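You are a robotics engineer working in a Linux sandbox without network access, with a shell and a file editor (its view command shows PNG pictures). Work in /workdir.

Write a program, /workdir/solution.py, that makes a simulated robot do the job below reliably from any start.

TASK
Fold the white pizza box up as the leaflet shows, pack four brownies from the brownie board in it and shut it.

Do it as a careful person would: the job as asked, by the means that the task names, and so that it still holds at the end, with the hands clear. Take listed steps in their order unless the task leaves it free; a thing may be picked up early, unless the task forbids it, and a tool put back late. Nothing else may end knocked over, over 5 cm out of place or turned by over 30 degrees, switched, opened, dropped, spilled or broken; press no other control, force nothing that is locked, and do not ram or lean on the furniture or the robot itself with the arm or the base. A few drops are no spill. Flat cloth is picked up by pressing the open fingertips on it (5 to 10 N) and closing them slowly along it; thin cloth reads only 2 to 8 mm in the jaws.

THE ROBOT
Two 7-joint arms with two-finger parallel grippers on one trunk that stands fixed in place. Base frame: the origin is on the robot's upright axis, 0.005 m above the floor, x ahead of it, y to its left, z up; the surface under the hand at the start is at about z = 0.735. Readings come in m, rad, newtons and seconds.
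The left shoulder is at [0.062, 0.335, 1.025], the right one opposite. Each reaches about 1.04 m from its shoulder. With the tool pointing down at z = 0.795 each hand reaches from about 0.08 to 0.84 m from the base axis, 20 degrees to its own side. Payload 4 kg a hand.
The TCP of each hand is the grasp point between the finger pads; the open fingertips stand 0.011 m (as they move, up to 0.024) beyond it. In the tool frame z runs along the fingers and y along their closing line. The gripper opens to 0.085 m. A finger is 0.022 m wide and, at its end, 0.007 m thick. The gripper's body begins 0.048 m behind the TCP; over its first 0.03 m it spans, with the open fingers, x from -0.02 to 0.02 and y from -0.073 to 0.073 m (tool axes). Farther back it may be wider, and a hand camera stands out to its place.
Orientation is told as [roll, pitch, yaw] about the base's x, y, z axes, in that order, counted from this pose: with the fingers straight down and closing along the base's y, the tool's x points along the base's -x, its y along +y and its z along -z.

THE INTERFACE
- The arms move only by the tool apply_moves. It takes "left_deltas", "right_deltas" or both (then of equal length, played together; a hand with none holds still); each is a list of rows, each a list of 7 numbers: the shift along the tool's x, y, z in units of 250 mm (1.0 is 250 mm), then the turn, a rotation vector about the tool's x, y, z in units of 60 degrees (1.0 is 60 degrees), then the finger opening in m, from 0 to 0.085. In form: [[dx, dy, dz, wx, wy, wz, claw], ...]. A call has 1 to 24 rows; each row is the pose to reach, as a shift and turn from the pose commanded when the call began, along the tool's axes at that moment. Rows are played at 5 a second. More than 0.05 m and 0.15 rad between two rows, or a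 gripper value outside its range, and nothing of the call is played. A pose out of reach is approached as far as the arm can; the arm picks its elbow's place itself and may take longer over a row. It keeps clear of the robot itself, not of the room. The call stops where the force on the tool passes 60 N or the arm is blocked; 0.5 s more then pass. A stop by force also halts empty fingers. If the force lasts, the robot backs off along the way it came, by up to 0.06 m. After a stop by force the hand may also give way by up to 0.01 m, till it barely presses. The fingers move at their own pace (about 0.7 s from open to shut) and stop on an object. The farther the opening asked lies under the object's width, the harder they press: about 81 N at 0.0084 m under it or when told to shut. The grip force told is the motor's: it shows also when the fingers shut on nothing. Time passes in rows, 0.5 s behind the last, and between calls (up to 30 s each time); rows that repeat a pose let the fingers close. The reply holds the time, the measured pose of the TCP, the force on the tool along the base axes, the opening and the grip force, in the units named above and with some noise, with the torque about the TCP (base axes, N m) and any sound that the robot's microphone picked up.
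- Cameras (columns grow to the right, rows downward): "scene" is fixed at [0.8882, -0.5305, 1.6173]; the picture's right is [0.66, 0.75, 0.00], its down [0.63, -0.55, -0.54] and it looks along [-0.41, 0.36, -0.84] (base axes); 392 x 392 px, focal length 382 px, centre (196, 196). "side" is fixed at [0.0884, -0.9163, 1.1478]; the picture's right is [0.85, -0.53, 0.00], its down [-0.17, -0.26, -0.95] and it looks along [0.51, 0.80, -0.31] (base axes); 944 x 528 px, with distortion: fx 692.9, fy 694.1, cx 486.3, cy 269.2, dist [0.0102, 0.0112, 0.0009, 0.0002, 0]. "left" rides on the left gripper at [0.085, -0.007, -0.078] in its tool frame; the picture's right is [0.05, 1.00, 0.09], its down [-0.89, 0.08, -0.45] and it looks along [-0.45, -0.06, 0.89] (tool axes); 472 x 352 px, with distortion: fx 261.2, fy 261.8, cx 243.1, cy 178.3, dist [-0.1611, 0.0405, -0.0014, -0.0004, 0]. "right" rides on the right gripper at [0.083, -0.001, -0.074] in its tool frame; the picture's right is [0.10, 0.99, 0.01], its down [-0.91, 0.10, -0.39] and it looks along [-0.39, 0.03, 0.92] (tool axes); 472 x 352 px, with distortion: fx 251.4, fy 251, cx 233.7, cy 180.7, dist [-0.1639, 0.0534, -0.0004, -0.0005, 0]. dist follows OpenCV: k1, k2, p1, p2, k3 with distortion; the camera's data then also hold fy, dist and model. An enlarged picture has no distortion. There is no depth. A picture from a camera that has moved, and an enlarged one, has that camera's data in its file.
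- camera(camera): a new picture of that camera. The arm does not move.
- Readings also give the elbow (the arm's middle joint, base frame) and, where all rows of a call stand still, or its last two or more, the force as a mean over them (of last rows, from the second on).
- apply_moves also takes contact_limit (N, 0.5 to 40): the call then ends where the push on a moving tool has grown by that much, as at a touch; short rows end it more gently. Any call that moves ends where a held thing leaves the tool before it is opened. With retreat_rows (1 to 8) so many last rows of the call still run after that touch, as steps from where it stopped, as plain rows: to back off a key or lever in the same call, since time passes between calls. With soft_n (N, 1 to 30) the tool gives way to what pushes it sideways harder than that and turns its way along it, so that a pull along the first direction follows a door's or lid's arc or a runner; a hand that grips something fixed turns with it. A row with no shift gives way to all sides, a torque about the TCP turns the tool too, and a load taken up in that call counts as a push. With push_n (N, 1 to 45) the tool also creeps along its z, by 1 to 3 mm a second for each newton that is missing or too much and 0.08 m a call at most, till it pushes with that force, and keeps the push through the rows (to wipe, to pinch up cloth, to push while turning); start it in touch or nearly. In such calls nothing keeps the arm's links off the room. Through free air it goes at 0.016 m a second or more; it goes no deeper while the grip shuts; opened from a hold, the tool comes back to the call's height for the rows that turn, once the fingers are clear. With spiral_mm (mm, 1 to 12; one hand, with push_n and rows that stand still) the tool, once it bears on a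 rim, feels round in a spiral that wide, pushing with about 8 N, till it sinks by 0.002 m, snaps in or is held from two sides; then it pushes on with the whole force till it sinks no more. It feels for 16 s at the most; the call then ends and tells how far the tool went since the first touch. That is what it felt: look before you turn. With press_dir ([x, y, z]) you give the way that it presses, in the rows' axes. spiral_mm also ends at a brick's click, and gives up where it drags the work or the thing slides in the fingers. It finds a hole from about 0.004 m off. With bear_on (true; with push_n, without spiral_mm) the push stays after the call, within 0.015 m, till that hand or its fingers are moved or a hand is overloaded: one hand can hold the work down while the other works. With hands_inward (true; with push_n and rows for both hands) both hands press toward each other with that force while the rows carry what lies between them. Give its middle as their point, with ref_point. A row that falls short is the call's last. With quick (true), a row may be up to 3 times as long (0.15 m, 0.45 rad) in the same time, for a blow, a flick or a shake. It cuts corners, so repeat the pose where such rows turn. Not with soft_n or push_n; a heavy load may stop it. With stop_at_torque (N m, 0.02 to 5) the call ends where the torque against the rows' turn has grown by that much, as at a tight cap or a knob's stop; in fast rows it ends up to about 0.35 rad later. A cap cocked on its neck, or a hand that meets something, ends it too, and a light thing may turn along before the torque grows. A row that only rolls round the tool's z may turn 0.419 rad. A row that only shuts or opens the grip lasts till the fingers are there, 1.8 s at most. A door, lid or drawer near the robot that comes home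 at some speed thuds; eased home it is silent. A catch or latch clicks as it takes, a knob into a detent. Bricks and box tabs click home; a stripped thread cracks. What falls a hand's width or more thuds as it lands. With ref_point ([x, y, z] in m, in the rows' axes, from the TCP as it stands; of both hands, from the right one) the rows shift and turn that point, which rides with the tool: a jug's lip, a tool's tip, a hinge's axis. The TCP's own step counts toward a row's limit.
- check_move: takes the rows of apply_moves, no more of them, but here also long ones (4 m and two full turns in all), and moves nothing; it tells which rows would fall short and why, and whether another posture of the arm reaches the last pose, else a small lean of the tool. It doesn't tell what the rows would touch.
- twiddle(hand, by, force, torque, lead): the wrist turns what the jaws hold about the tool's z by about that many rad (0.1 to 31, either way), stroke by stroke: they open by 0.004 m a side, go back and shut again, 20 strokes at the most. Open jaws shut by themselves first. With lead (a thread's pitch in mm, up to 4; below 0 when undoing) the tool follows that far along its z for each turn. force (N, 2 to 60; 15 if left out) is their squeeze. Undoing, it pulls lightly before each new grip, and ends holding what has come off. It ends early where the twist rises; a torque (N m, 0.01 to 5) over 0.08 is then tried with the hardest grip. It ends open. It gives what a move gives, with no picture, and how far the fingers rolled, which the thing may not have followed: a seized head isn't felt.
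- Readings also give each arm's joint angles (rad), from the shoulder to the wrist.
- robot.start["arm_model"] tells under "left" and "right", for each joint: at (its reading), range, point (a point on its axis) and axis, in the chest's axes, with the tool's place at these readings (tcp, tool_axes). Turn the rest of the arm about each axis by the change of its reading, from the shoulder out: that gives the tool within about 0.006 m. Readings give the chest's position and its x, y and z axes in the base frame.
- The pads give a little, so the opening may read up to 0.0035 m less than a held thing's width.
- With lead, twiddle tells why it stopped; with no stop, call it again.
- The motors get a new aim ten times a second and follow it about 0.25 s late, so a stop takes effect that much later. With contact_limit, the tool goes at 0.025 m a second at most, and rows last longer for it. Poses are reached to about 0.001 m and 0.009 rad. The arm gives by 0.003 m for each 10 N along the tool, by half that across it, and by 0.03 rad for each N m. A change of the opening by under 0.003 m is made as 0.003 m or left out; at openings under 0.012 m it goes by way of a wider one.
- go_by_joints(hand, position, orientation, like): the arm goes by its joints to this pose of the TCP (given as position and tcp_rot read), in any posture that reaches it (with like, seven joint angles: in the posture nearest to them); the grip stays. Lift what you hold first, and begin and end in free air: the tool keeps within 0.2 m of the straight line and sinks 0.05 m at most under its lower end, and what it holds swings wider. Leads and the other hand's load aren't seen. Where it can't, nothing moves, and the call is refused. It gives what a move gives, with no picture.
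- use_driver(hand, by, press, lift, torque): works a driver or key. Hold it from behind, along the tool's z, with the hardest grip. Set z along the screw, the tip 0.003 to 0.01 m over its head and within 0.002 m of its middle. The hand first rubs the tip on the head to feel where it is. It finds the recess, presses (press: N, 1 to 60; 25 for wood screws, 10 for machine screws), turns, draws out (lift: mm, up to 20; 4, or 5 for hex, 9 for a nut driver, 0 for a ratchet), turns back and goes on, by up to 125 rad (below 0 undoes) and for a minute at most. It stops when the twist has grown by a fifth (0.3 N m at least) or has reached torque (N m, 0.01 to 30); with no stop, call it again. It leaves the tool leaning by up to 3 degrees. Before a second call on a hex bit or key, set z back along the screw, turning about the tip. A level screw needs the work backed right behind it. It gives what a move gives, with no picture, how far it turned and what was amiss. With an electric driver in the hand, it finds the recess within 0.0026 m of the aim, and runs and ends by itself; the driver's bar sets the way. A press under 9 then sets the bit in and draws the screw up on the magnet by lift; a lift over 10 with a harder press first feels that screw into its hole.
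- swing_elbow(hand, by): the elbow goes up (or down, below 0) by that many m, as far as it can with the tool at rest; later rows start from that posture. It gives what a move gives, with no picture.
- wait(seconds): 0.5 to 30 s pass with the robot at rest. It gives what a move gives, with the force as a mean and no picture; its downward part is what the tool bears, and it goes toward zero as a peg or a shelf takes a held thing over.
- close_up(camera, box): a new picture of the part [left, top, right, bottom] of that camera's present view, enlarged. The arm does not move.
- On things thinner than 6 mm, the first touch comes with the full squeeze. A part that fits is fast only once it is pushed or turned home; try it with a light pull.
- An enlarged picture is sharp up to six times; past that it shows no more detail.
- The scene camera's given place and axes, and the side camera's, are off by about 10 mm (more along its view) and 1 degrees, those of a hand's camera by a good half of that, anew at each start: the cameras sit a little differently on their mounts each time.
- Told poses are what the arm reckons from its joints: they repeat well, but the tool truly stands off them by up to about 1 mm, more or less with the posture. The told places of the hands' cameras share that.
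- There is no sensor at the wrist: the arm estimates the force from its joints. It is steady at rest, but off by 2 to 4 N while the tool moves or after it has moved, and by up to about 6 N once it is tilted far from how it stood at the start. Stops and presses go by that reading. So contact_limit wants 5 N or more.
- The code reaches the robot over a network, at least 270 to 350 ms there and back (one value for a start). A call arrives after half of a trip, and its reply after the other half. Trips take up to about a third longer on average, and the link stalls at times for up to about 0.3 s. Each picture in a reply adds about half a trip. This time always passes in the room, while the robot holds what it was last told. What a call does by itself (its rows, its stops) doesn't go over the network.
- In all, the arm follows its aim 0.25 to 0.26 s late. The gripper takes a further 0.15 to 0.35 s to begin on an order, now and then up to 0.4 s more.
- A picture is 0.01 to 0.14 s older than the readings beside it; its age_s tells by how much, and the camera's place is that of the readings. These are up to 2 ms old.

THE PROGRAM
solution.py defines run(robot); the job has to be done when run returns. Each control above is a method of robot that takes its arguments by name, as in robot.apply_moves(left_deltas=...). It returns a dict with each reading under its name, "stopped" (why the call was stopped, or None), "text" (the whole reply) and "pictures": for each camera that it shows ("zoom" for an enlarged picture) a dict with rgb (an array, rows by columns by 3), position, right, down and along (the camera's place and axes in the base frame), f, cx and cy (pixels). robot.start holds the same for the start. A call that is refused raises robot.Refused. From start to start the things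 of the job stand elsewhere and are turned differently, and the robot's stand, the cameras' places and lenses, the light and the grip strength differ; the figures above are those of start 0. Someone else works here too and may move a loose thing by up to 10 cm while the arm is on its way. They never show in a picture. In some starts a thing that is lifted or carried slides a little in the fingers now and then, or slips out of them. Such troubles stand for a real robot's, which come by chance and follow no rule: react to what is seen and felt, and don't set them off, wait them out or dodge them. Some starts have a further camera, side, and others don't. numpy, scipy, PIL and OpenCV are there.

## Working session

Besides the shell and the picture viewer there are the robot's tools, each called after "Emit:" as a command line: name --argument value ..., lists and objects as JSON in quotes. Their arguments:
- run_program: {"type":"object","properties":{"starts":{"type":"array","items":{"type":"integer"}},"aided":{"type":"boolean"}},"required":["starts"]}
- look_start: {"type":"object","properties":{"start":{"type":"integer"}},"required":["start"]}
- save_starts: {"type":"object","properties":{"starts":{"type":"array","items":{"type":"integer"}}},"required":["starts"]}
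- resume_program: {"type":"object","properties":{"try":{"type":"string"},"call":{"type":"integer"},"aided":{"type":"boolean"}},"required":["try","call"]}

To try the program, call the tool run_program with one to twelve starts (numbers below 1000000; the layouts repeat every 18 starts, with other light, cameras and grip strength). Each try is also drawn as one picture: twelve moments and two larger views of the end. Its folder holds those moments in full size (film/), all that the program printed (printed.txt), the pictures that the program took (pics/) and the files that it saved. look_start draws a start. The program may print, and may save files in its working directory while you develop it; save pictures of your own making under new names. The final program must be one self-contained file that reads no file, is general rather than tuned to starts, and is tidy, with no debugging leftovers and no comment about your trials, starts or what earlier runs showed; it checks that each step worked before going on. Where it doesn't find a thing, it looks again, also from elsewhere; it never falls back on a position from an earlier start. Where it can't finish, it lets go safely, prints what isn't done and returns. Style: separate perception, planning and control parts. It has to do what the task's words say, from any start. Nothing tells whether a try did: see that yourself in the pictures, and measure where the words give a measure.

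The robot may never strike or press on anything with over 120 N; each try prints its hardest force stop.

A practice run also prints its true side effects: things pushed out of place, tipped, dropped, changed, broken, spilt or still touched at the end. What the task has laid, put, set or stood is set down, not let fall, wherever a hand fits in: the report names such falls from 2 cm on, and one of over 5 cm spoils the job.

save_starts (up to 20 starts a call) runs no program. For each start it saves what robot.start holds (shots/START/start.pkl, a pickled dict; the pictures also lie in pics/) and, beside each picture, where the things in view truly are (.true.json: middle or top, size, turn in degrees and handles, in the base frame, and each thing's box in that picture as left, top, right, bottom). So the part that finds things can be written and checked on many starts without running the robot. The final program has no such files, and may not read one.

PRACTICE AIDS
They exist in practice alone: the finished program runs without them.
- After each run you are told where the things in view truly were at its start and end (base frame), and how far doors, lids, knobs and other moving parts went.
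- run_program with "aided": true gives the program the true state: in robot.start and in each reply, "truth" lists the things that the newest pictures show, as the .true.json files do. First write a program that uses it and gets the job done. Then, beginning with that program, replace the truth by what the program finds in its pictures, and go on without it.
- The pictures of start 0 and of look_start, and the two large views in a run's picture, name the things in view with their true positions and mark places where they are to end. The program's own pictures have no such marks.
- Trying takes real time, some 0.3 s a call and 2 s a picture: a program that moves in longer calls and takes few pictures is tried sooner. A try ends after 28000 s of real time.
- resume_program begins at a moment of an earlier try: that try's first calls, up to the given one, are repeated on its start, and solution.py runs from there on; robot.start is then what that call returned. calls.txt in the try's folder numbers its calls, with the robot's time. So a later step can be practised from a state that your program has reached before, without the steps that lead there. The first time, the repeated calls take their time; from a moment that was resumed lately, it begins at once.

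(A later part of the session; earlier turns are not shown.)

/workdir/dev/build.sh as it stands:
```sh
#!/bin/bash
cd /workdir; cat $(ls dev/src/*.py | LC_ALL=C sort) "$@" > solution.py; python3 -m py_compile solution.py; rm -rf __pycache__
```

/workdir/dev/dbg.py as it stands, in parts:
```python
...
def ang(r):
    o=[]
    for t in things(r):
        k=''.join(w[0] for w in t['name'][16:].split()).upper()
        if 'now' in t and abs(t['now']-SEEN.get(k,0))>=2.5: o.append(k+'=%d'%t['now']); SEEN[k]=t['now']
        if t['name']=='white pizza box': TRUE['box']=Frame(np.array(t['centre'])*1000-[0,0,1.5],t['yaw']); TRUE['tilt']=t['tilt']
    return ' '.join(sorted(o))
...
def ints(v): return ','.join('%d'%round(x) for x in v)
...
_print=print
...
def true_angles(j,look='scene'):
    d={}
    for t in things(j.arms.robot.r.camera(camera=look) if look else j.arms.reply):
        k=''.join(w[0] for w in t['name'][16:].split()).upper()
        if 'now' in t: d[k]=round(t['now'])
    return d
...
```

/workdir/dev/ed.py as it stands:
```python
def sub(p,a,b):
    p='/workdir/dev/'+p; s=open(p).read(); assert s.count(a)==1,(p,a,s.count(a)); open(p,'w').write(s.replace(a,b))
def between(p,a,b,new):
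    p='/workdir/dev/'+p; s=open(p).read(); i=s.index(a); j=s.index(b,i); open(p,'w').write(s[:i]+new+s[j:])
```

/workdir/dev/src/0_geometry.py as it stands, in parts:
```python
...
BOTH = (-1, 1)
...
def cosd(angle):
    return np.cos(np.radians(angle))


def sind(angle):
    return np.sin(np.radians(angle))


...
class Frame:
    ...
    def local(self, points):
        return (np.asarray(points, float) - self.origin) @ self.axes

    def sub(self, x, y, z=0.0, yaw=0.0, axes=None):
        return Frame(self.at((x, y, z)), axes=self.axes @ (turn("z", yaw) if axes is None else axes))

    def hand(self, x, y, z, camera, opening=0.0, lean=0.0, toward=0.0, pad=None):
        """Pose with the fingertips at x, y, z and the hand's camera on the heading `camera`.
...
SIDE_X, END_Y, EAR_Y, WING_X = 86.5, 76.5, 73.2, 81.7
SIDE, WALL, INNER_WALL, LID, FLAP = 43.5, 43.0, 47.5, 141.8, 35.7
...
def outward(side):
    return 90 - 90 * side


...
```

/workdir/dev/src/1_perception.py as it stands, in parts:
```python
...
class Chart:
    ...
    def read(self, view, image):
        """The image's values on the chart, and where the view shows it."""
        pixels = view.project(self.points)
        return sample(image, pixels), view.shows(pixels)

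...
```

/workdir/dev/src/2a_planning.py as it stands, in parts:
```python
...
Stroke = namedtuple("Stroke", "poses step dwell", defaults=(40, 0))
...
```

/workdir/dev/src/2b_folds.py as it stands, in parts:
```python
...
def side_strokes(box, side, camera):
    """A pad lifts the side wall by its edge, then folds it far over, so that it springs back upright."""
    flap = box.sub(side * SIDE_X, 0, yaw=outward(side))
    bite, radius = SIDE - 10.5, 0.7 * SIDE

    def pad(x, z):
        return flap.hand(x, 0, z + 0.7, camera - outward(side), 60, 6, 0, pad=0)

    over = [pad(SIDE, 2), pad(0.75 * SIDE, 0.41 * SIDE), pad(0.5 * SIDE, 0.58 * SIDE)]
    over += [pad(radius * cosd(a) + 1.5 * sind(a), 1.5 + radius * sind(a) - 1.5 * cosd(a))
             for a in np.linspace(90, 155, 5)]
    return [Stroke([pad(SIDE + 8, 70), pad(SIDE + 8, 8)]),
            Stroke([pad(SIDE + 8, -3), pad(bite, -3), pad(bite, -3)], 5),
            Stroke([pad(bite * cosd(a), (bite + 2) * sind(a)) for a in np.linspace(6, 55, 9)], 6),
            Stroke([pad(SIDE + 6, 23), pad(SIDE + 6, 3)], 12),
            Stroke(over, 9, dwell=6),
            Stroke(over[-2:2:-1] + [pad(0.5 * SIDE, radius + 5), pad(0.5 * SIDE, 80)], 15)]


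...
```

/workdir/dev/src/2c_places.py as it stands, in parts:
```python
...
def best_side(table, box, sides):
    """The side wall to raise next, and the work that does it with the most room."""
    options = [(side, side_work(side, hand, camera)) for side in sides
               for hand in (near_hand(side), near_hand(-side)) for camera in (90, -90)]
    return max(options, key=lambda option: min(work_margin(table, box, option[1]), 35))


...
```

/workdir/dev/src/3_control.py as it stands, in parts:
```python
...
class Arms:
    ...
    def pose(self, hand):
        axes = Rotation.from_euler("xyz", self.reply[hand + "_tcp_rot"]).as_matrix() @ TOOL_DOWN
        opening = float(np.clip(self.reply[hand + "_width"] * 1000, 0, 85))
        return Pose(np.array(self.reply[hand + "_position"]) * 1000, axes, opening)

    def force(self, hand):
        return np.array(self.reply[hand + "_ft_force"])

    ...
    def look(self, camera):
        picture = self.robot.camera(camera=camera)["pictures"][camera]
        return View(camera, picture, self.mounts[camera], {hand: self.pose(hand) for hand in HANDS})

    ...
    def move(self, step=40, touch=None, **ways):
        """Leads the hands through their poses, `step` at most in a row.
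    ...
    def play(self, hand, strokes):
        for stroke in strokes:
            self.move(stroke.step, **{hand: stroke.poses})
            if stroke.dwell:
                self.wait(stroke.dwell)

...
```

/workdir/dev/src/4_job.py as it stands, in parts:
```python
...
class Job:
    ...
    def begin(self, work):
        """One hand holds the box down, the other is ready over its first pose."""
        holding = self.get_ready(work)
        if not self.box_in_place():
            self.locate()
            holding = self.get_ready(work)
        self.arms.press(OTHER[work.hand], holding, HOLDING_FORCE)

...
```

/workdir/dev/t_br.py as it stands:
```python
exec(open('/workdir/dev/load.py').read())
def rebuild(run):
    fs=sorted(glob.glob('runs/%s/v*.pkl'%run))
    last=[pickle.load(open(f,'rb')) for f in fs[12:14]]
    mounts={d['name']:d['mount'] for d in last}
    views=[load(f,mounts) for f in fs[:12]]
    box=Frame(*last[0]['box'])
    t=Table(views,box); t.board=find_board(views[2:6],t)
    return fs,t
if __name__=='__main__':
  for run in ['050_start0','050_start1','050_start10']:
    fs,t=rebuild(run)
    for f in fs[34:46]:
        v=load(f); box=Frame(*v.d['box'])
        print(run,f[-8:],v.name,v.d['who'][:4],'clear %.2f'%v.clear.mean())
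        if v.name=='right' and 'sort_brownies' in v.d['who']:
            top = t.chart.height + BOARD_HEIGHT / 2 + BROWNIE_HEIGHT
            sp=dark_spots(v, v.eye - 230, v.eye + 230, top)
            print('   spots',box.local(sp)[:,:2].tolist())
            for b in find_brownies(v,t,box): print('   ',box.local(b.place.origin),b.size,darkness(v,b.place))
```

```bash
cd /workdir && for s in 64 57 61 66 69 56 54 55; do echo == $s; grep -m3 -E 'survey|begin' runs/117_start$s/log.txt; done; head -30 runs/117_start64/log.txt; sed -n 25,52p runs/117_start64/calls.txt | cut -c1-220
```

```text
== 64
c31 t66 v14 survey 559,70,730,-117 e(0.6 -0.7 0.5 -0.2) 
c38 t82 v16 begin -2,1,33 gl1.00 e(0.6 -0.7 0.5 -0.2) 
c63 t136 v22 begin -2,0,34 gl1.00 e(0.5 -0.7 0.5 -0.2) 
== 57
c31 t66 v14 survey 437,161,735,-123 e(-0.5 0.7 -0.4 -0.5) 
c38 t81 v16 begin 1,0,36 gl0.91 e(-1.0 1.6 -0.4 -0.5) 
c67 t151 v22 begin 0,-3,38 gl1.00 e(-0.5 1.5 -0.4 0.0) 
== 61
c31 t62 v14 survey 491,38,744,-55 e(-0.0 -0.9 0.5 -0.4) 
c37 t75 v16 begin 1,0,37 gl1.00 e(0.5 -0.1 0.5 -0.4) 
c64 t140 v22 begin -1,2,36 gl0.98 e(-0.0 -0.1 0.5 -0.3) 
== 66
c31 t67 v14 survey 451,145,748,-70 e(0.6 0.7 1.1 0.3) 
c37 t79 v16 begin 0,0,35 gl0.90 e(0.6 0.7 0.1 0.3) 
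c65 t147 v22 begin 2,1,36 gl0.97 e(0.4 0.0 0.1 0.0) 
== 69
c31 t66 v14 survey 482,128,739,9 e(0.2 0.5 0.3 0.5) 
c37 t77 v16 begin 1,-2,35 gl0.88 e(0.2 0.5 0.3 0.5) 
c65 t146 v22 begin 1,-2,36 gl1.00 e(0.5 0.9 0.3 0.2) 
== 56
c31 t64 v14 survey 477,198,734,-92 e(-0.1 0.1 0.3 0.3) 
c37 t76 v16 begin 0,-3,36 gl1.00 e(-0.1 0.1 0.3 0.3) 
c64 t140 v22 begin 3,3,34 gl0.98 e(-0.3 0.1 0.3 0.2) 
== 54
c31 t65 v14 survey 529,43,735,9 e(-0.6 -0.9 0.4 -0.2) 
c37 t78 v16 begin 2,-2,38 gl0.98 e(-0.6 -0.9 0.4 -0.2) 
c65 t151 v22 begin 1,0,35 gl0.99 e(0.8 -0.3 0.4 -0.1) 
== 55
c31 t66 v14 survey 596,147,740,-106 e(-0.6 -0.2 0.3 -0.3) 
c38 t81 v16 begin -3,-1,35 gl1.00 e(-0.6 -0.2 0.3 -0.3) 
c66 t149 v22 begin 0,-2,36 gl0.99 e(0.3 0.0 0.3 -0.0) 
c0 slide_to_station ? 'NoneType' object has no attribute 'origin'
c31 t66 v14 locate 0.90 e(0.6 -0.7 0.5 -0.2) 
c31 t66 v14 survey 559,70,730,-117 e(0.6 -0.7 0.5 -0.2) 
c31 t66 v14 slide_to_station 559,70,730,-117 e(0.6 -0.7 0.5 -0.2) 
c38 t82 v16 begin -2,1,33 gl1.00 e(0.6 -0.7 0.5 -0.2) 
c45 t104 v16 play l w60.4 g0 e(0.6 -0.7 0.5 -0.2) 
c51 t116 v18 locate 0.79 e(0.5 -0.6 0.5 -0.2) 
PRINT c51 Trying again: a side wall doesn't stand.
c56 t121 v20 locate 0.80 e(0.5 -0.7 0.5 -0.2) 
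c56 t121 v20 slide_to_station 559,70,730,-117 e(0.5 -0.7 0.5 -0.2) 
c63 t136 v22 begin -2,0,34 gl1.00 e(0.5 -0.7 0.5 -0.2) 
c70 t159 v22 play l w60.4 g0 e(0.5 -0.7 0.5 -0.2) 
c76 t170 v24 locate 0.89 e(0.4 -0.6 0.5 -0.2) 
PRINT c76 Trying again: a side wall doesn't stand.
c81 t176 v26 locate 0.86 e(0.2 -0.8 0.5 -0.2) 
c81 t176 v26 slide_to_station 559,70,730,-117 e(0.2 -0.8 0.5 -0.2) 
c88 t191 v28 begin -2,1,35 gl1.00 e(0.2 -0.8 0.5 -0.2) 
c95 t214 v28 play l w60.4 g0 e(1.1 -0.3 0.5 -0.2) 
c101 t226 v30 locate 0.86 e(1.1 -0.2 0.5 -0.2) 
PRINT c101 Trying again: a side wall doesn't stand.
c106 t231 v32 locate 0.90 e(1.2 -0.2 0.5 -0.2) 
c106 t231 v32 slide_to_station 559,70,730,-117 e(1.2 -0.2 0.5 -0.2) 
c114 t247 v34 begin -2,0,34 gl1.00 e(1.2 -0.2 0.5 -0.2) 
c121 t269 v34 play l w60.4 g0 e(1.2 -0.2 0.5 -0.2) 
c127 t282 v36 locate 0.96 e(1.3 -0.1 0.5 -0.2) 
PRINT c127 Trying again: a side wall doesn't stand.
c132 t287 v38 locate 0.90 e(1.3 -0.1 0.5 -0.2) 
c132 t287 v38 slide_to_station 559,70,730,-117 e(1.3 -0.1 0.5 -0.2) 
c140 t303 v40 begin -2,-1,36 gl1.00 e(0.4 -0.5 0.5 -0.2) 
c147 t325 v40 play l w60.4 g0 e(0.4 -0.5 0.5 -0.2) 
25 58.4 s apply_moves
26 59.9 s apply_moves
27 61.1 s apply_moves
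28 63.9 s apply_moves
29 66.8 s apply_moves
30 67.2 s camera
31 67.8 s camera
32 74.6 s apply_moves
33 76.3 s apply_moves
34 76.8 s camera
35 77.3 s camera
36 79.1 s apply_moves
37 81.0 s apply_moves
38 82.5 s apply_moves
39 84.0 s apply_moves
40 86.5 s apply_moves
41 89.5 s apply_moves
42 91.5 s apply_moves
43 94.9 s apply_moves
44 101.8 s wait
45 104.6 s apply_moves
46 106.5 s apply_moves
47 109.0 s apply_moves
48 114.8 s apply_moves
49 116.5 s apply_moves
50 116.8 s camera
51 117.4 s camera
52 119.1 s apply_moves
```

```bash
cd /workdir && cat dev/src/2a_planning.py dev/src/2c_places.py; cat dev/resume.py
```

```text
# ------------------------------------------------------------------------- planning

Stroke = namedtuple("Stroke", "poses step dwell", defaults=(40, 0))
SHOULDER = {"left": np.array([60.0, 335.0, 1025.0]), "right": np.array([60.0, -335.0, 1025.0])}
UPPER_ARM, FOREARM, WRIST = 421.0, 314.0, 310.0


def divided(start, poses, step, most_turn=0.14):
    """The way through the poses, cut into rows."""
    rows = []
    for pose in poses:
        rotation = Rotation.from_matrix(start.axes.T @ pose.axes).as_rotvec()
        shift = pose.tcp - start.tcp
        count = int(np.ceil(max(np.linalg.norm(shift) / step, np.linalg.norm(rotation) / most_turn, 0.5) - 1e-6))
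        rows += [Pose(start.tcp + shift * k / count,
                      start.axes @ Rotation.from_rotvec(rotation * k / count).as_matrix(), pose.opening)
                 for k in range(1, count)] + [pose]
        start = pose
    return rows


def lean_and_roll(hand, pose):
    """The hand's lean as a rotation vector, and its camera's heading, counted round from the arm's."""
    axis = np.cross(UP, -pose.axes[:, 2])
    lean = axis / max(np.linalg.norm(axis), 1e-9) * np.arccos(np.clip(-pose.axes[2, 2], -1, 1))
    camera = heading(Rotation.from_rotvec(-lean).apply(pose.axes[:, 0]))
    arm = heading(pose.tcp - WRIST * pose.axes[:, 2] - SHOULDER[hand])
    return lean, arm + wrap(camera - arm)


def free_way(hand, start, goal):
    """Poses on the straight line to the goal, on which the camera never faces its shoulder."""
    (lean0, roll0), (lean1, roll1) = lean_and_roll(hand, start), lean_and_roll(hand, goal)
    count = int(abs(roll1 - roll0) // 60) + 1
    return [Pose(start.tcp + (goal.tcp - start.tcp) * t,
                 Rotation.from_rotvec(lean0 + (lean1 - lean0) * t).as_matrix()
                 @ turn("z", roll0 + (roll1 - roll0) * t + 180) @ TOOL_DOWN, goal.opening)
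            for t in np.arange(1, count) / count] + [goal]


def elbows(hand, wrists):
    """Where the elbow stands for these wrist places, if it is as high as it can be."""
    line = wrists - SHOULDER[hand]
    length = np.linalg.norm(line, axis=-1, keepdims=True)
    way = line / length
    along = np.clip((length ** 2 + UPPER_ARM ** 2 - FOREARM ** 2) / (2 * length), -UPPER_ARM, UPPER_ARM)
    across = UP - way * way[..., 2:]
    across /= np.linalg.norm(across, axis=-1, keepdims=True)
    return SHOULDER[hand] + along * way + np.sqrt(UPPER_ARM ** 2 - along ** 2) * across


def reach_margin(hand, poses, shifts=np.zeros(3)):
    """How much reach is left at the worst of the poses, for each shift of them; a degree counts 2 mm."""
    fingers, camera = (np.array([pose.axes[:, k] for pose in poses]) for k in (2, 0))
    wrists = np.array([pose.tcp for pose in poses]) - WRIST * fingers + np.asarray(shifts)[..., None, :]
    length = np.linalg.norm(wrists - SHOULDER[hand], axis=-1)
    forearm = wrists - elbows(hand, wrists)
    forearm /= np.linalg.norm(forearm, axis=-1, keepdims=True)
    bend = np.degrees(np.arccos(np.clip((forearm * fingers).sum(axis=-1), -1, 1)))
    roll = np.degrees(np.arctan2((forearm * np.cross(fingers, camera)).sum(axis=-1), (forearm * camera).sum(axis=-1)))
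    roll_left = 172 - np.abs(roll) + 3 * np.maximum(25 - bend, 0)
    return np.min([733 - length, length - 250, 3 * (116 - bend), 2 * roll_left], axis=(0, -1))


def arm_give(hand, pose):
    """How the arm yields to a force, in mm for each newton: pushed up, it also swings outward."""
    line = pose.tips - SHOULDER[hand]
    reach, axes = np.linalg.norm(line[:2]), turn("z", heading(line))
    swing = np.clip((reach - 190) / 1200, 0.06, 0.27)
    return axes @ np.array([[0.6, 0, swing], [0, 0.6, 0], [swing, 0, 0.14 + reach / 1170]]) @ axes.T


def arm_spheres(hand, pose):
    wrist = pose.tcp - WRIST * pose.axes[:, 2]
    elbow = elbows(hand, wrist)
    links = np.vstack([np.linspace(SHOULDER[hand], elbow, 8), np.linspace(elbow, wrist, 7)])
    middles, radii = pose.spheres()
    return np.vstack([middles, links]), np.concatenate([radii, np.full(len(links), 52)])


def arm_gaps(hand, poses, other_poses):
    """The room between one arm in all these poses and the other arm in each of its own."""
    middles, radii = (np.concatenate(part) for part in zip(*(arm_spheres(hand, pose) for pose in poses)))
    others = [arm_spheres(OTHER[hand], pose) for pose in other_poses]
    return [(cdist(middles, other) - radii[:, None] - other_radii).min() + 30 for other, other_radii in others]


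def poses_of(strokes):
    return [pose for stroke in strokes for pose in stroke.poses]


def survey_poses(hand, shift):
    side, y = (1, 300) if hand == "left" else (-1, -200)
    room = Frame(shift)
    return [room.hand(560, y, 1150, 0, 85, 45, 180), room.hand(480, y, 1060, 0, 85, 10, 180),
            room.hand(460, y, 1060, side * 85, 85)]


def rest_pose(hand):
    return Frame().hand(480, 400 if hand == "left" else -250, 1020, -60 if hand == "left" else 60, 85)


def lookout_poses(spot, height):
    """Both hands over a spot, their cameras facing each other."""
    middle = Frame((np.clip(spot[0], 420, 640), np.clip(spot[1], 40, 250), spot[2]), -90)
    return {hand: middle.hand(side * 125, 0, height, outward(-side), 85, 15, outward(side))
            for hand, side in zip(HANDS, BOTH)}


def overhead_pose(spot):
    """The right hand's camera looks straight down on this spot."""
    return Frame(spot, -15).hand(0, -40, 235, 90, 85, 22, -90)


def search_spots(board, box):
    """The board, then the way from it to the box and the ground on both sides, as far as the arm gets."""
    way = np.linspace(board, box, 4)
    beside = [spot + (shift, 0, 0) for spot in way[::2] for shift in (120, -120)] + [board - (0, 120, 0)]
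    return [board] + [spot for spot in [*way[1:], *beside] if reach_margin("right", [overhead_pose(spot)]) > 0]


def hover_pose(hand, spot, height, swing=0.0, lean=0.0):
    """Over a spot or as near as the arm gets at ease, the camera swung out of the arm's line."""
    line = (spot - SHOULDER[hand]) * (1, 1, 0)
    length = np.linalg.norm(line)
    x, y, _ = SHOULDER[hand] + line * np.clip(length, 400 + 330 * sind(lean), 620 + 330 * sind(lean)) / length
    return Frame((x, y, spot[2]), heading(line) + swing).hand(0, 0, height, 0, 85, lean, 180)



# Where the box has to lie for the folds, and how the other hand holds it down.

Work = namedtuple("Work", "hand parts stances")
Station = namedtuple("Station", "place outline grips")


def stances(spots, headings, lean=25):
    return [(x, y, toward + roll, lean, toward) for (x, y), toward, roll in itertools.product(spots, headings, (0, 180))]


def side_stances(side):
    return stances([(-side * 40, 0)], outward(-side) + np.array([0, -30, 30, -60, 60]))


def near_hand(side):
    return "right" if side > 0 else "left"


def side_work(side, hand, camera):
    return Work(hand, [partial(side_strokes, side=side, camera=camera)], side_stances(side))


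def ears_work(side):
    parts = [partial(ear_strokes, side=side, end=end) for end in BOTH] + [partial(upright_strokes, side=side)]
    return Work(near_hand(side), parts, side_stances(side))


def lid_work(*lid):
    return Work("left", [lambda box: lid_lift_strokes(box, *lid), back_wall_strokes], TRAY_STANCES)


def wing_work(side, creased=False):
    parts = (wing_grasp_strokes, wing_turn_strokes, wing_flatten_strokes, wing_release_strokes)
    return Work("left", [partial(part, side=side) for part in parts[2 * creased:]], TRAY_STANCES)


TRAY_STANCES = (stances([(0, -25)], (-90, -120, -60), 20) + stances([(25, 0)], (0, -30), 20)
                + stances([(28, -10)], [-38], 27))
FRONT_WORK = Work("right", [front_lift_strokes, front_roll_strokes],
                  stances([(0, 45), (-20, 38)], (135, 155)))
FLAP_WORK = Work("left", [flap_grasp_strokes, flap_turn_strokes], TRAY_STANCES)
SHUTTING_WORK = Work("right", [lambda box: [stroke for hand, stroke in shutting_turns(box) if hand == "right"]], [])
PACKING_WORK = Work("right", [partial(laying_strokes, berth=berth, opening=40) for berth in BERTHS], [])


def margin(table, hand, poses, shifts=np.zeros(3)):
    """What is left of reach, of room round the hand and of table under low fingers, for each shift."""
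    middles, radii = (np.concatenate(part) for part in zip(*(pose.spheres() for pose in poses)))
    middles = middles + np.asarray(shifts)[..., None, :]
    aloft = 10 * np.maximum(middles[..., 2] - table.chart.height - 15, 0)
    room = np.minimum(table.clearance(middles) - radii + 10, 2 * table.from_edge(middles) + aloft)
    return np.minimum(reach_margin(hand, poses, shifts), room.min(axis=-1))


def work_margins(table, box, work, shifts=np.zeros(3)):
    """Margins of the working hand, and of the holding hand in each of its stances."""
    poses = poses_of([stroke for part in work.parts for stroke in part(box)])[::2]
    holding = [pressing_pose(box, *stance) for stance in work.stances]
    gaps = arm_gaps(work.hand, poses, holding)
    return margin(table, work.hand, poses, shifts), np.array(
        [np.minimum(margin(table, OTHER[work.hand], [pose], shifts), gap) for pose, gap in zip(holding, gaps)])


def work_margin(table, box, work, shifts=np.zeros(3)):
    working, holding = work_margins(table, box, work, shifts)
    return np.minimum(working, holding.max(axis=0)) if work.stances else working


def best_stance(table, box, work):
    return work.stances[np.minimum(work_margins(table, box, work)[1], 35).argmax()]


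def best_side(table, box, sides):
    """The side wall to raise next, and the work that does it with the most room."""
    options = [(side, side_work(side, hand, camera)) for side in sides
               for hand in (near_hand(side), near_hand(-side)) for camera in (90, -90)]
    return max(options, key=lambda option: min(work_margin(table, box, option[1]), 35))


def best_place(table, works, outline, yaws):
    """The place for the box that leaves these works the most room."""
    middle = np.array([480, 160, table.chart.height])
    shifts = np.array([(x, y, 0) for x in range(-90, 140, 10) for y in range(-140, 150, 10)])
    floor = np.array([(x * SIDE_X, y * END_Y, 0) for x in BOTH for y in BOTH])
    best = (np.inf, None)
    for yaw in yaws:
        box = Frame(middle, yaw)
        card, corners = (box.at(points) + shifts[:, None] for points in (outline, floor))
        margins = [work_margin(table, box, work, shifts) for work in works]
        margins += [2 * table.clearance(card).min(axis=1) - 20, table.from_edge(card).min(axis=1) + 50,
                    2 * table.from_edge(corners).min(axis=1) + 10]
        strain = np.exp(-np.clip(margins, -300, 100) / 12).sum(axis=0)
        if strain.min() < best[0]:
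            best = (strain.min(), Frame(middle + shifts[strain.argmin()], yaw))
    return best[1]


def sliding_way(table, grips, outline, start, goal):
    """The grip and the places by which the box is slid to open ground, turned there and slid to the goal."""
    pivot = (outline.min(axis=0) + outline.max(axis=0)) / 2
    first, last = start.at(pivot), goal.at(pivot)
    yaws = start.yaw + wrap(goal.yaw - start.yaw) * np.clip(np.arange(-4, 13) / 8, 0, 1)
    best = (np.inf, None)
    for x, y in itertools.product(range(-120, 121, 30), range(-60, 181, 30)):
        via = (first + last) / 2 + (x, y, 0)
        middles = np.vstack([np.linspace(first, via, 5), [via] * 7, np.linspace(via, last, 5)])
        places = [Frame(middle, yaw).sub(*-pivot) for middle, yaw in zip(middles, yaws)]
        card = np.array([place.at(outline) for place in places])
        room = np.concatenate([table.clearance(card).min(axis=1), table.from_edge(card).min(axis=1) + 25])
        cost = np.exp(-room / 10).sum() + np.linalg.norm(np.diff(middles, axis=0), axis=1).sum() / 500
        for grip in grips:
            strain = cost + 10 * np.exp(-margin(table, grip.hand, [grip.pose(place) for place in places]) / 15)
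            if strain < best[0]:
                best = (strain, (grip, places))
    return best[1]


class WallGrip(namedtuple("WallGrip", "hand x y z camera thickness")):
    """A hold on a standing wall, by which the box is slid."""

    def pose(self, box, play=-2, lift=0):
        return box.hand(self.x, self.y, self.z + lift, self.camera, self.thickness + play)


def side_grips(side):
    return [WallGrip(hand, side * SIDE_X, 0, 18, camera, CARD) for hand in HANDS for camera in (90, -90)]


TRAY_GRIPS = [WallGrip("right", 0, 3.5 - END_Y, 31, camera, 3 * CARD) for camera in (180, 0)]


def fingers_round(brownie):
    """Middles of the open fingers, astride a brownie along its x."""
    return brownie.place.at([(x * (brownie.size / 2 + 12), y, 0) for x in BOTH for y in (-10, 0, 10)])


def grip_raise(table, brownie):
    """A brownie that lies at the board's foot is taken so much higher up that the fingers clear the board."""
    level = table.chart.height + BOARD_HEIGHT
    return level - brownie.place.origin[2] if beyond_block(table.board, fingers_round(brownie)).min() < 9 else 0.0


def best_grasp(table, box, brownies, others):
    """The brownie to take next, its place turned so that the fingers have most room on its x."""
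    def merit(brownie):
        place, fingers = brownie.place, fingers_round(brownie)
        rooms = [beyond_block(other, fingers).min() for other in others if apart(other.place, place, 0) > 10]
        rooms += [20, np.abs(beyond_block(tray_block(box), fingers)).min(),
                  margin(table, "right", [brownie_pose(place, height, 70) for height in (45, 70)])]
        turned = abs(wrap(place.yaw - box.yaw))
        if over_tray(box, place.origin):
            return min(rooms) - 10 * max(turned - 50, 0)
        return min(rooms) - grip_raise(table, brownie) / 2 - turned / 30 - 8 * over_tray(box, place.at((0, 50, 0)))

    return max((Block(place.sub(0, 0, yaw=by), size) for place, size in brownies for by in range(0, 360, 90)), key=merit)
# usage: resume.py RUN:VIEW:CALL[,RUN:VIEW:CALL] 'statements' [more pairs]   (box = fit of views VIEW-2, VIEW-1)
import sys,base64,zlib,subprocess
__name__='x'
exec(open('/workdir/dev/t_br.py').read())
L=lambda a:np.asarray(a).tolist()
states=[];codes=[]
for specs,code in zip(sys.argv[1::2],sys.argv[2::2]):
  for spec in specs.split(','):
    run,k,call=spec.split(':'); run=run.replace('_','_start'); k=int(k)
    cache='/tmp/st_%s_%d.pkl'%(run,k)
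    if os.path.exists(cache): st=pickle.load(open(cache,'rb'))
    else:
        fs,t=rebuild(run)
        vs=[load(f) for f in fs[k-2:k]]
        d=pickle.load(open(fs[k],'rb')) if k<len(fs) else None
        keys=vs[0].d.get('marks')
        allm={**FLAT_PARTS,**TRAY_PARTS}
        box=Frame(*d['box']) if d and not any('slide' in w for w in d['who']) else fit_shape(vs,edges(*[allm[x] for x in keys]),Frame(*vs[0].d['box']),(12,6,3))[0]
        st=dict(mounts={v.name:L(v.mount) for v in vs},box=(L(box.origin),float(box.yaw)),keys=keys,h=float(t.chart.height),edges=[(L(e.origin),float(e.yaw)) for e in t.edges],
            board=(L(t.board.place.origin),float(t.board.place.yaw),float(t.board.size)),stand=base64.b64encode(zlib.compress(np.packbits(t.to_stand==0).tobytes())).decode())
        pickle.dump(st,open(cache,'wb'))
    st['time']=[float(l.split()[1]) for l in open('runs/%s/calls.txt'%run) if l.split()[0]==call][0]; st['code']=len(codes); st['name']=spec
    states.append(st)
  codes.append('def code%d(j,A):\n'%len(codes)+'\n'.join('    '+l for l in code.split('\n'))+'\n')
open('/tmp/resume_part.py','w').write('''
import base64,zlib
STS=%r
def restored(robot,ST):
    j=JOB[0]=Job(Counted(robot))
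    for n,m in ST['mounts'].items(): j.arms.mounts[n][:]=m
    j.box=Frame(*ST['box']); allm={**FLAT_PARTS,**TRAY_PARTS}; j.marks={k:allm[k] for k in ST['keys']}
    if 'lid' not in j.marks: j.headroom['left']=225
    t=j.table=Table.__new__(Table); t.chart=Chart((100, -700), (1100, 800),ST['h'],5.0); t.edges=[Frame(*e) for e in ST['edges']]
    t.board=Block(Frame(*ST['board'][:2]),ST['board'][2]); sh=t.chart.points.shape[:2]
    m=np.unpackbits(np.frombuffer(zlib.decompress(base64.b64decode(ST['stand'])),np.uint8))[:sh[0]*sh[1]].reshape(sh)
    t.to_stand=5*ndimage.distance_transform_edt(m==0)
    return j
%s
def run(robot):
    ST=min(STS,key=lambda s:abs(s['time']-robot.start['time']))
    j=restored(robot,ST); log(ST['name'])
    try: globals()['code%%d'%%ST['code']](j,j.arms)
    except Exception as e:
        print('FAILED',e); log(traceback.format_exc()[-600:])
    log('END',' '.join('%%s=%%d'%%kv for kv in sorted(SEEN.items())))
'''%(states,''.join(codes)))
subprocess.run(['dev/build.sh','dev/dbg.py','/tmp/resume_part.py'])
print([(s['name'],s['time']) for s in states])
```

```bash
cd /workdir && cat > /tmp/sd1 <<'EOF'
side, work = best_side(j.table, j.box, list(BOTH))
_print(side, work.hand, work.parts[0].keywords)
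j.begin(work)
h=work.hand
flap = j.box.sub(side * SIDE_X, 0, yaw=outward(side))
def st(tag):
    d=true_angles(j,None); p=A.pose(h)
    e=[flap.local(p.tips+s*p.axes[:,1]*p.opening/2) for s in BOTH]; e.sort(key=lambda v:v[0])
    _print(tag,'in(%.1f %.1f) out(%.1f %.1f)'%(e[0][0],e[0][2],e[1][0],e[1][2]),'w%.1f'%p.opening,'F',ints(A.force(h)@flap.axes),d.get('LS'),d.get('RS'))
S=work.parts[0](j.box)
A.play(h,S[:1]); st('above')
for p in S[1].poses[:2]:
    A.move(5,**{h:[p,p,p]}); st('s1'); A.look(h)
for p in S[2].poses[:4]:
    A.move(6,**{h:[p,p]}); st('s2'); A.look(h)
EOF
python3 dev/resume.py 117_64:14:31 "$(cat /tmp/sd1)"
```

```text
[('117_64:14:31', 67.8)]
```

Emit:
resume_program --try "117_start64" --call 31 --aided true

```text
start 64: the program ran to its end; ended at 96 s after 20 calls; force stops 0; side effects: treat box is still touched; picture: runs/118_start64/film.png
truly, at the start (base frame, m): white pizza box middle [0.558, 0.07, 0.732], turned -117.0 degrees; brownie middle [0.51, -0.238, 0.757], turned -116.0 degrees; white pizza box inside top [0.56, 0.069, 0.733], turned -117.0 degrees; brownie middle [0.589, -0.336, 0.757], turned 118.0 degrees; brownie middle [0.426, -0.309, 0.757], turned 129.0 degrees; brownie middle [0.483, -0.401, 0.757], turned 131.0 degrees; white pizza box right front ear middle [0.42, 0.019, 0.732], turned to -0.0 degrees (shut 90.0, open 0.0); white pizza box inner wall middle [0.427, 0.136, 0.732], turned to 0.0 degrees (shut 90.0, open 0.0); white pizza box wall top middle [0.449, 0.125, 0.732], turned to -0.0 degrees (shut 90.0, open 0.0); white pizza box front wall middle [0.471, 0.114, 0.732], turned to -0.0 degrees (shut 90.0, open 0.0); white pizza box right side middle [0.51, -0.027, 0.732],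 turned to 0.0 degrees (shut 90.0, open 0.0); brownie board middle [0.508, -0.313, 0.737], turned 34.0 degrees; white pizza box right back ear middle [0.597, -0.071, 0.732], turned to 0.0 degrees (shut 90.0, open 0.0); white pizza box left front ear middle [0.518, 0.211, 0.732], turned to -0.0 degrees (shut 90.0, open 0.0); white pizza box back wall middle [0.646, 0.025, 0.732], turned to -0.0 degrees (shut 90.0, open 0.0); white pizza box left side middle [0.607, 0.166, 0.732], turned to 0.0 degrees (shut 90.0, open 0.0)
truly, at the end (base frame, m): white pizza box middle [0.558, 0.07, 0.732], turned -117.0 degrees; brownie middle [0.51, -0.238, 0.757], turned -116.0 degrees; white pizza box inside top [0.56, 0.069, 0.733], turned -117.0 degrees; brownie middle [0.589, -0.336, 0.757], turned 118.0 degrees; brownie middle [0.426, -0.309, 0.757], turned 129.0 degrees; brownie middle [0.483, -0.401, 0.757], turned 131.0 degrees; white pizza box left side middle [0.607, 0.166, 0.732], turned to -0.0 degrees (shut 90.0, open 0.0); white pizza box right side middle [0.509, -0.027, 0.732], turned to 0.0 degrees (shut 90.0, open 0.0); white pizza box left back ear middle [0.694, 0.122, 0.732], turned to 0.0 degrees (shut 90.0, open 0.0); white pizza box left front ear middle [0.518, 0.211, 0.732], turned to -0.0 degrees (shut 90.0, open 0.0); white pizza box front wall middle [0.471, 0.114, 0.732], turned to 0.0 degrees (shut 90.0, open 0.0); white pizza box back wall middle [0.646, 0.025, 0.732], turned to 0.0 degrees (shut 90.0, open 0.0); white pizza box right back ear middle [0.597, -0.071, 0.732], turned to 0.0 degrees (shut 90.0, open 0.0); white pizza box right front ear middle [0.42, 0.019, 0.732], turned to -0.0 degrees (shut 90.0, open 0.0); white pizza box wall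 top middle [0.448, 0.125, 0.732], turned to -0.0 degrees (shut 90.0, open 0.0); white pizza box inner wall middle [0.427, 0.136, 0.732], turned to -0.0 degrees (shut 90.0, open 0.0)
truly, parts that move: white pizza box right front ear turns from 90 (shut) to 0 (open) degrees: -0 at the start, -0 to -0 on the way, -0 at the end; white pizza box inner wall turns from 90 (shut) to 0 (open) degrees: 0 at the start, 0 to 0 on the way, -0 at the end; white pizza box wall top turns from 90 (shut) to 0 (open) degrees: -0 at the start, -0 to -0 on the way, -0 at the end; white pizza box front wall turns from 90 (shut) to 0 (open) degrees: -0 at the start, -0 to -0 on the way, 0 at the end; white pizza box right side turns from 90 (shut) to 0 (open) degrees: 0 at the start, 0 to 0 on the way, 0 at the end; white pizza box right back ear turns from 90 (shut) to 0 (open) degrees: 0 at the start, 0 to 0 on the way, 0 at the end; white pizza box left front ear turns from 90 (shut) to 0 (open) degrees: -0 at the start, -0 to -0 on the way, -0 at the end; white pizza box back wall turns from 90 (shut) to 0 (open) degrees: -0 at the start, -0 to -0 on the way, 0 at the end
-1 left {'side': -1, 'camera': 90}
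above in(-8.2 15.6) out(51.9 9.5) w60.4 F 0,-1,2 0 0
s1 in(-7.3 6.7) out(52.8 0.9) w60.4 F 0,0,6 0 0
s1 in(-19.0 6.0) out(41.5 0.7) w60.8 F 10,-2,4 0 0
s2 in(-19.3 10.9) out(41.3 5.4) w60.8 F 9,-2,-2 6 0
s2 in(-26.4 14.6) out(33.7 8.7) w60.4 F 0,0,0 0 0
s2 in(-28.1 18.8) out(32.0 12.7) w60.4 F -1,-1,-2 0 0
s2 in(-29.6 22.2) out(30.5 16.1) w60.4 F -1,1,-3 0 0
```

```bash
cd /workdir && cat > /tmp/sd1 <<'EOF'
side, work = best_side(j.table, j.box, [k for k in BOTH if k in j.marks] or [1])
_print(side, work.hand, work.parts[0].keywords)
j.begin(work)
h=work.hand; camera=work.parts[0].keywords['camera']
flap = j.box.sub(side * SIDE_X, 0, yaw=outward(side))
def st():
    d=true_angles(j,None); p=A.pose(h); ang(A.reply)
    e=[flap.local(p.tips+s*p.axes[:,1]*p.opening/2) for s in BOTH]; e.sort(key=lambda v:v[0])
    return '(%.1f %.1f)F%s a%s b%.1f'%(e[1][0],e[1][2],ints((A.force(h)@flap.axes)[::2]),d.get('LS' if side<0 else 'RS'),flap.local(TRUE['box'].origin)[0]+SIDE_X), d.get('LS' if side<0 else 'RS')
S=work.parts[0](j.box)
A.play(h,S[:1])
for depth,lean in ((10.5,6),(10.5,12),(14,6),(18,6),(22,6)):
    def pad(x, z):
        return flap.hand(x, 0, z + 7*sind(lean), camera - outward(side), 60, lean, 0, pad=0)
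    bite=SIDE-depth
    A.move(5,**{h:[pad(SIDE+8,8),pad(SIDE+8,-3),pad(bite,-3),pad(bite,-3)]}); o=[st()[0]]
    for a in (2,4,6,8,10,13,16,20):
        p=pad(SIDE*cosd(a)-depth,35*sind(a))
        A.move(6,**{h:[p,p]}); s,an=st(); o.append(s)
        if an==0 and a>4: break
    _print(depth,lean,' | '.join(o))
    if an: break
EOF
python3 dev/resume.py 117_64:14:31 "$(cat /tmp/sd1)"; sed -n 1,14p runs/117_start57/log.txt
```

```text
[('117_64:14:31', 67.8)]
c0 slide_to_station ? 'NoneType' object has no attribute 'origin'
c31 t66 v14 locate 0.97 e(-0.5 0.7 -0.4 -0.5) 
c31 t66 v14 survey 437,161,735,-123 e(-0.5 0.7 -0.4 -0.5) 
c31 t66 v14 slide_to_station 437,161,735,-123 e(-0.5 0.7 -0.4 -0.5) 
c38 t81 v16 begin 1,0,36 gl0.91 e(-1.0 1.6 -0.4 -0.5) 
c45 t103 v16 play l w60.5 g0 e(-1.0 1.6 -0.4 0.5) LS=81
c51 t116 v18 locate 0.97 e(-0.7 0.6 -0.4 0.5) 
c61 t139 v20 locate 1.00 e(-0.5 1.5 -0.4 0.0) 
c61 t139 v20 slide_to_station 519,140,735,-95 e(-0.5 1.5 -0.4 0.0) 
c67 t151 v22 begin 0,-3,38 gl1.00 e(-0.5 1.5 -0.4 0.0) 
c74 t174 v22 play r w60.5 g0 e(-1.5 1.4 -0.4 0.0) 
c79 t183 v24 locate 1.00 e(-0.4 2.2 -0.4 0.1) 
PRINT c79 Trying again: a side wall doesn't stand.
c84 t189 v26 locate 1.00 e(-0.3 1.8 -0.4 0.0) 
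```

Emit:
resume_program --try "117_start64" --call 31 --aided true

```text
start 64: the program ran to its end; ended at 135 s after 41 calls; force stops 0; side effects: treat box is still touched; treat box left side is still touched; picture: runs/119_start64/film.png
truly, at the start (base frame, m): white pizza box middle [0.558, 0.07, 0.732], turned -117.0 degrees; brownie middle [0.51, -0.238, 0.757], turned -116.0 degrees; white pizza box inside top [0.56, 0.069, 0.733], turned -117.0 degrees; brownie middle [0.589, -0.336, 0.757], turned 118.0 degrees; brownie middle [0.426, -0.309, 0.757], turned 129.0 degrees; brownie middle [0.483, -0.401, 0.757], turned 131.0 degrees; white pizza box right front ear middle [0.42, 0.019, 0.732], turned to -0.0 degrees (shut 90.0, open 0.0); white pizza box inner wall middle [0.427, 0.136, 0.732], turned to 0.0 degrees (shut 90.0, open 0.0); white pizza box wall top middle [0.449, 0.125, 0.732], turned to -0.0 degrees (shut 90.0, open 0.0); white pizza box front wall middle [0.471, 0.114, 0.732], turned to -0.0 degrees (shut 90.0, open 0.0); white pizza box right side middle [0.51, -0.027, 0.732], turned to 0.0 degrees (shut 90.0, open 0.0); brownie board middle [0.508, -0.313, 0.737], turned 34.0 degrees; white pizza box right back ear middle [0.597, -0.071, 0.732], turned to 0.0 degrees (shut 90.0, open 0.0); white pizza box left front ear middle [0.518, 0.211, 0.732], turned to -0.0 degrees (shut 90.0, open 0.0); white pizza box back wall middle [0.646, 0.025, 0.732], turned to -0.0 degrees (shut 90.0, open 0.0); white pizza box left side middle [0.607, 0.166, 0.732], turned to 0.0 degrees (shut 90.0, open 0.0)
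truly, at the end (base frame, m): white pizza box middle [0.557, 0.068, 0.732], turned -117.0 degrees; brownie middle [0.51, -0.238, 0.757], turned -116.0 degrees; white pizza box inside top [0.559, 0.067, 0.733], turned -117.0 degrees; brownie middle [0.589, -0.336, 0.757], turned 118.0 degrees; brownie middle [0.426, -0.309, 0.757], turned 129.0 degrees; brownie middle [0.483, -0.401, 0.757], turned 131.0 degrees; white pizza box left side middle [0.606, 0.164, 0.738], turned to 16.4 degrees (shut 90.0, open 0.0); white pizza box right side middle [0.508, -0.028, 0.732], turned to 0.0 degrees (shut 90.0, open 0.0); white pizza box left back ear middle [0.693, 0.119, 0.738], turned to 0.0 degrees (shut 90.0, open 0.0); white pizza box left front ear middle [0.516, 0.209, 0.738], turned to 0.0 degrees (shut 90.0, open 0.0); white pizza box front wall middle [0.47, 0.113, 0.732], turned to 0.0 degrees (shut 90.0, open 0.0); white pizza box back wall middle [0.645, 0.024, 0.732], turned to 0.0 degrees (shut 90.0, open 0.0); white pizza box right back ear middle [0.596, -0.072, 0.732], turned to 0.0 degrees (shut 90.0, open 0.0); white pizza box right front ear middle [0.419, 0.017, 0.732], turned to -0.0 degrees (shut 90.0, open 0.0); white pizza box wall top middle [0.447, 0.124, 0.732], turned to -0.0 degrees (shut 90.0, open 0.0); white pizza box inner wall middle [0.426, 0.135, 0.732], turned to -0.0 degrees (shut 90.0, open 0.0)
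truly, parts that move: white pizza box right front ear turns from 90 (shut) to 0 (open) degrees: -0 at the start, -0 to -0 on the way, -0 at the end; white pizza box inner wall turns from 90 (shut) to 0 (open) degrees: 0 at the start, 0 to 0 on the way, -0 at the end; white pizza box wall top turns from 90 (shut) to 0 (open) degrees: -0 at the start, -0 to -0 on the way, -0 at the end; white pizza box front wall turns from 90 (shut) to 0 (open) degrees: -0 at the start, -0 to -0 on the way, 0 at the end; white pizza box right side turns from 90 (shut) to 0 (open) degrees: 0 at the start, 0 to 0 on the way, 0 at the end; white pizza box right back ear turns from 90 (shut) to 0 (open) degrees: 0 at the start, 0 to 0 on the way, 0 at the end; white pizza box left front ear turns from 90 (shut) to 0 (open) degrees: -0 at the start, -0 to -0 on the way, 0 at the end; white pizza box back wall turns from 90 (shut) to 0 (open) degrees: -0 at the start, -0 to -0 on the way, 0 at the end
-1 left {'side': -1, 'camera': 90}
10.5 6 (41.5 0.8)F10,2 a0 b-0.6 | (41.4 2.8)F10,-2 a3 b-0.6 | (41.5 4.0)F10,-2 a4 b-0.6 | (41.3 4.7)F10,-3 a5 b-0.6 | (40.9 6.3)F9,-3 a7 b-1.5 | (40.8 7.0)F10,-3 a8 b-1.5 | (40.2 9.0)F9,-4 a10 b-1.5 | (32.1 11.9)F0,-2 a0 b-1.5
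10.5 12 (41.1 1.5)F9,2 a0 b-1.5 | (40.8 3.5)F9,-2 a3 b-1.5 | (40.7 4.7)F9,-2 a4 b-1.5 | (40.5 5.2)F9,-2 a5 b-1.5 | (40.3 6.9)F9,-3 a7 b-1.5 | (40.2 7.2)F10,-3 a8 b-1.5 | (33.2 10.6)F1,1 a0 b-1.5
14 6 (41.0 0.8)F11,2 a0 b-1.5 | (40.8 3.0)F11,-1 a3 b-1.5 | (40.7 4.0)F11,-1 a4 b-1.5 | (40.8 4.9)F10,-2 a5 b-1.5 | (40.0 6.5)F10,-3 a8 b-1.5 | (39.8 7.0)F10,-3 a8 b-1.5 | (39.6 8.9)F11,-2 a11 b-1.5 | (39.3 10.6)F10,-2 a12 b-1.5 | (27.4 13.4)F0,-1 a0 b-1.5
18 6 (40.4 1.0)F13,4 a0 b-1.5 | (40.2 3.2)F14,0 a3 b-1.5 | (40.0 4.6)F13,0 a5 b-1.5 | (39.7 6.0)F13,-1 a7 b-1.5 | (39.4 7.1)F14,-1 a8 b-2.4 | (39.2 8.1)F13,-1 a10 b-2.9 | (38.8 9.9)F14,-2 a12 b-2.9 | (38.4 11.6)F14,-2 a14 b-2.9 | (37.4 13.5)F14,-1 a16 b-2.9
```

```bash
cd /workdir && cat > /tmp/e.py <<'EOF'
exec(open('dev/ed.py').read())
sub('src/2b_folds.py',"bite, radius = SIDE - 10.5, 0.7 * SIDE","bite, radius = SIDE - 22, 0.7 * SIDE")
sub('src/2b_folds.py',"Stroke([pad(bite * cosd(a), (bite + 2) * sind(a)) for a in np.linspace(6, 55, 9)], 6),","Stroke([pad(bite, 12), pad(bite - 3, 29)], 4),")
EOF
python3 /tmp/e.py
cat > /tmp/sd1 <<'EOF'
side, work = best_side(j.table, j.box, [k for k in BOTH if k in j.marks] or [1])
_print(side, work.hand, work.parts[0].keywords)
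j.begin(work)
h=work.hand; camera=work.parts[0].keywords['camera']
flap = j.box.sub(side * SIDE_X, 0, yaw=outward(side))
def st():
    d=true_angles(j,None); p=A.pose(h); ang(A.reply)
    e=[flap.local(p.tips+s*p.axes[:,1]*p.opening/2) for s in BOTH]; e.sort(key=lambda v:v[0])
    return '(%.1f %.1f)F%s a%s b%.1f'%(e[1][0],e[1][2],ints((A.force(h)@flap.axes)[::2]),d.get('LS' if side<0 else 'RS'),flap.local(TRUE['box'].origin)[0]+SIDE_X)
for s in work.parts[0](j.box):
    A.play(h,[s]); _print(st())
EOF
python3 dev/resume.py 117_64:14:31,117_57:20:61 "$(cat /tmp/sd1)"
```

```text
[('117_64:14:31', 67.8), ('117_57:20:61', 140.2)]
```

Emit:
resume_program --try "117_start64" --call 31 --aided true

```text
start 64: the program ran to its end; ended at 104 s after 14 calls; force stops 0; side effects: treat box is still touched; picture: runs/120_start64/film.png
truly, at the start (base frame, m): white pizza box middle [0.558, 0.07, 0.732], turned -117.0 degrees; brownie middle [0.51, -0.238, 0.757], turned -116.0 degrees; white pizza box inside top [0.56, 0.069, 0.733], turned -117.0 degrees; brownie middle [0.589, -0.336, 0.757], turned 118.0 degrees; brownie middle [0.426, -0.309, 0.757], turned 129.0 degrees; brownie middle [0.483, -0.401, 0.757], turned 131.0 degrees; white pizza box right front ear middle [0.42, 0.019, 0.732], turned to -0.0 degrees (shut 90.0, open 0.0); white pizza box inner wall middle [0.427, 0.136, 0.732], turned to 0.0 degrees (shut 90.0, open 0.0); white pizza box wall top middle [0.449, 0.125, 0.732], turned to -0.0 degrees (shut 90.0, open 0.0); white pizza box front wall middle [0.471, 0.114, 0.732], turned to -0.0 degrees (shut 90.0, open 0.0); white pizza box right side middle [0.51, -0.027, 0.732], turned to 0.0 degrees (shut 90.0,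 open 0.0); brownie board middle [0.508, -0.313, 0.737], turned 34.0 degrees; white pizza box right back ear middle [0.597, -0.071, 0.732], turned to 0.0 degrees (shut 90.0, open 0.0); white pizza box left front ear middle [0.518, 0.211, 0.732], turned to -0.0 degrees (shut 90.0, open 0.0); white pizza box back wall middle [0.646, 0.025, 0.732], turned to -0.0 degrees (shut 90.0, open 0.0); white pizza box left side middle [0.607, 0.166, 0.732], turned to 0.0 degrees (shut 90.0, open 0.0)
truly, at the end (base frame, m): white pizza box middle [0.558, 0.069, 0.732], turned -117.0 degrees; brownie middle [0.51, -0.238, 0.757], turned -116.0 degrees; white pizza box inside top [0.559, 0.068, 0.733], turned -117.0 degrees; brownie middle [0.589, -0.336, 0.757], turned 118.0 degrees; brownie middle [0.426, -0.309, 0.757], turned 129.0 degrees; brownie middle [0.483, -0.401, 0.757], turned 131.0 degrees; white pizza box right side middle [0.509, -0.028, 0.732], turned to 0.0 degrees (shut 90.0, open 0.0); white pizza box left side middle [0.606, 0.165, 0.736], turned to 10.2 degrees (shut 90.0, open 0.0); white pizza box front wall middle [0.47, 0.113, 0.732], turned to 0.0 degrees (shut 90.0, open 0.0); white pizza box back wall middle [0.646, 0.025, 0.732], turned to 0.0 degrees (shut 90.0, open 0.0); white pizza box right back ear middle [0.596, -0.071, 0.732], turned to 0.0 degrees (shut 90.0, open 0.0); white pizza box right front ear middle [0.42, 0.018, 0.732], turned to -0.0 degrees (shut 90.0, open 0.0); white pizza box wall top middle [0.448, 0.124, 0.732], turned to -0.0 degrees (shut 90.0, open 0.0); white pizza box left back ear middle [0.693, 0.121, 0.736], turned to 0.0 degrees (shut 90.0, open 0.0); white pizza box left front ear middle [0.517, 0.21, 0.736],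 turned to 0.0 degrees (shut 90.0, open 0.0); white pizza box inner wall middle [0.426, 0.135, 0.732], turned to -0.0 degrees (shut 90.0, open 0.0)
truly, parts that move: white pizza box right front ear turns from 90 (shut) to 0 (open) degrees: -0 at the start, -0 to -0 on the way, -0 at the end; white pizza box inner wall turns from 90 (shut) to 0 (open) degrees: 0 at the start, 0 to 0 on the way, -0 at the end; white pizza box wall top turns from 90 (shut) to 0 (open) degrees: -0 at the start, -0 to -0 on the way, -0 at the end; white pizza box front wall turns from 90 (shut) to 0 (open) degrees: -0 at the start, -0 to -0 on the way, 0 at the end; white pizza box right side turns from 90 (shut) to 0 (open) degrees: 0 at the start, 0 to 0 on the way, 0 at the end; white pizza box right back ear turns from 90 (shut) to 0 (open) degrees: 0 at the start, 0 to 0 on the way, 0 at the end; white pizza box left front ear turns from 90 (shut) to 0 (open) degrees: -0 at the start, -0 to -0 on the way, 0 at the end; white pizza box back wall turns from 90 (shut) to 0 (open) degrees: -0 at the start, -0 to -0 on the way, 0 at the end
-1 left {'side': -1, 'camera': 90}
(52.4 9.1)F-1,2 a0 b-0.6
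(41.2 0.9)F20,1 a0 b-1.5
(19.3 30.4)F0,0 a10 b-1.5
(50.2 4.7)F1,2 a10 b-1.5
(-26.2 17.4)F1,1 a10 b-1.5
(22.8 81.4)F0,-2 a10 b-1.5
```

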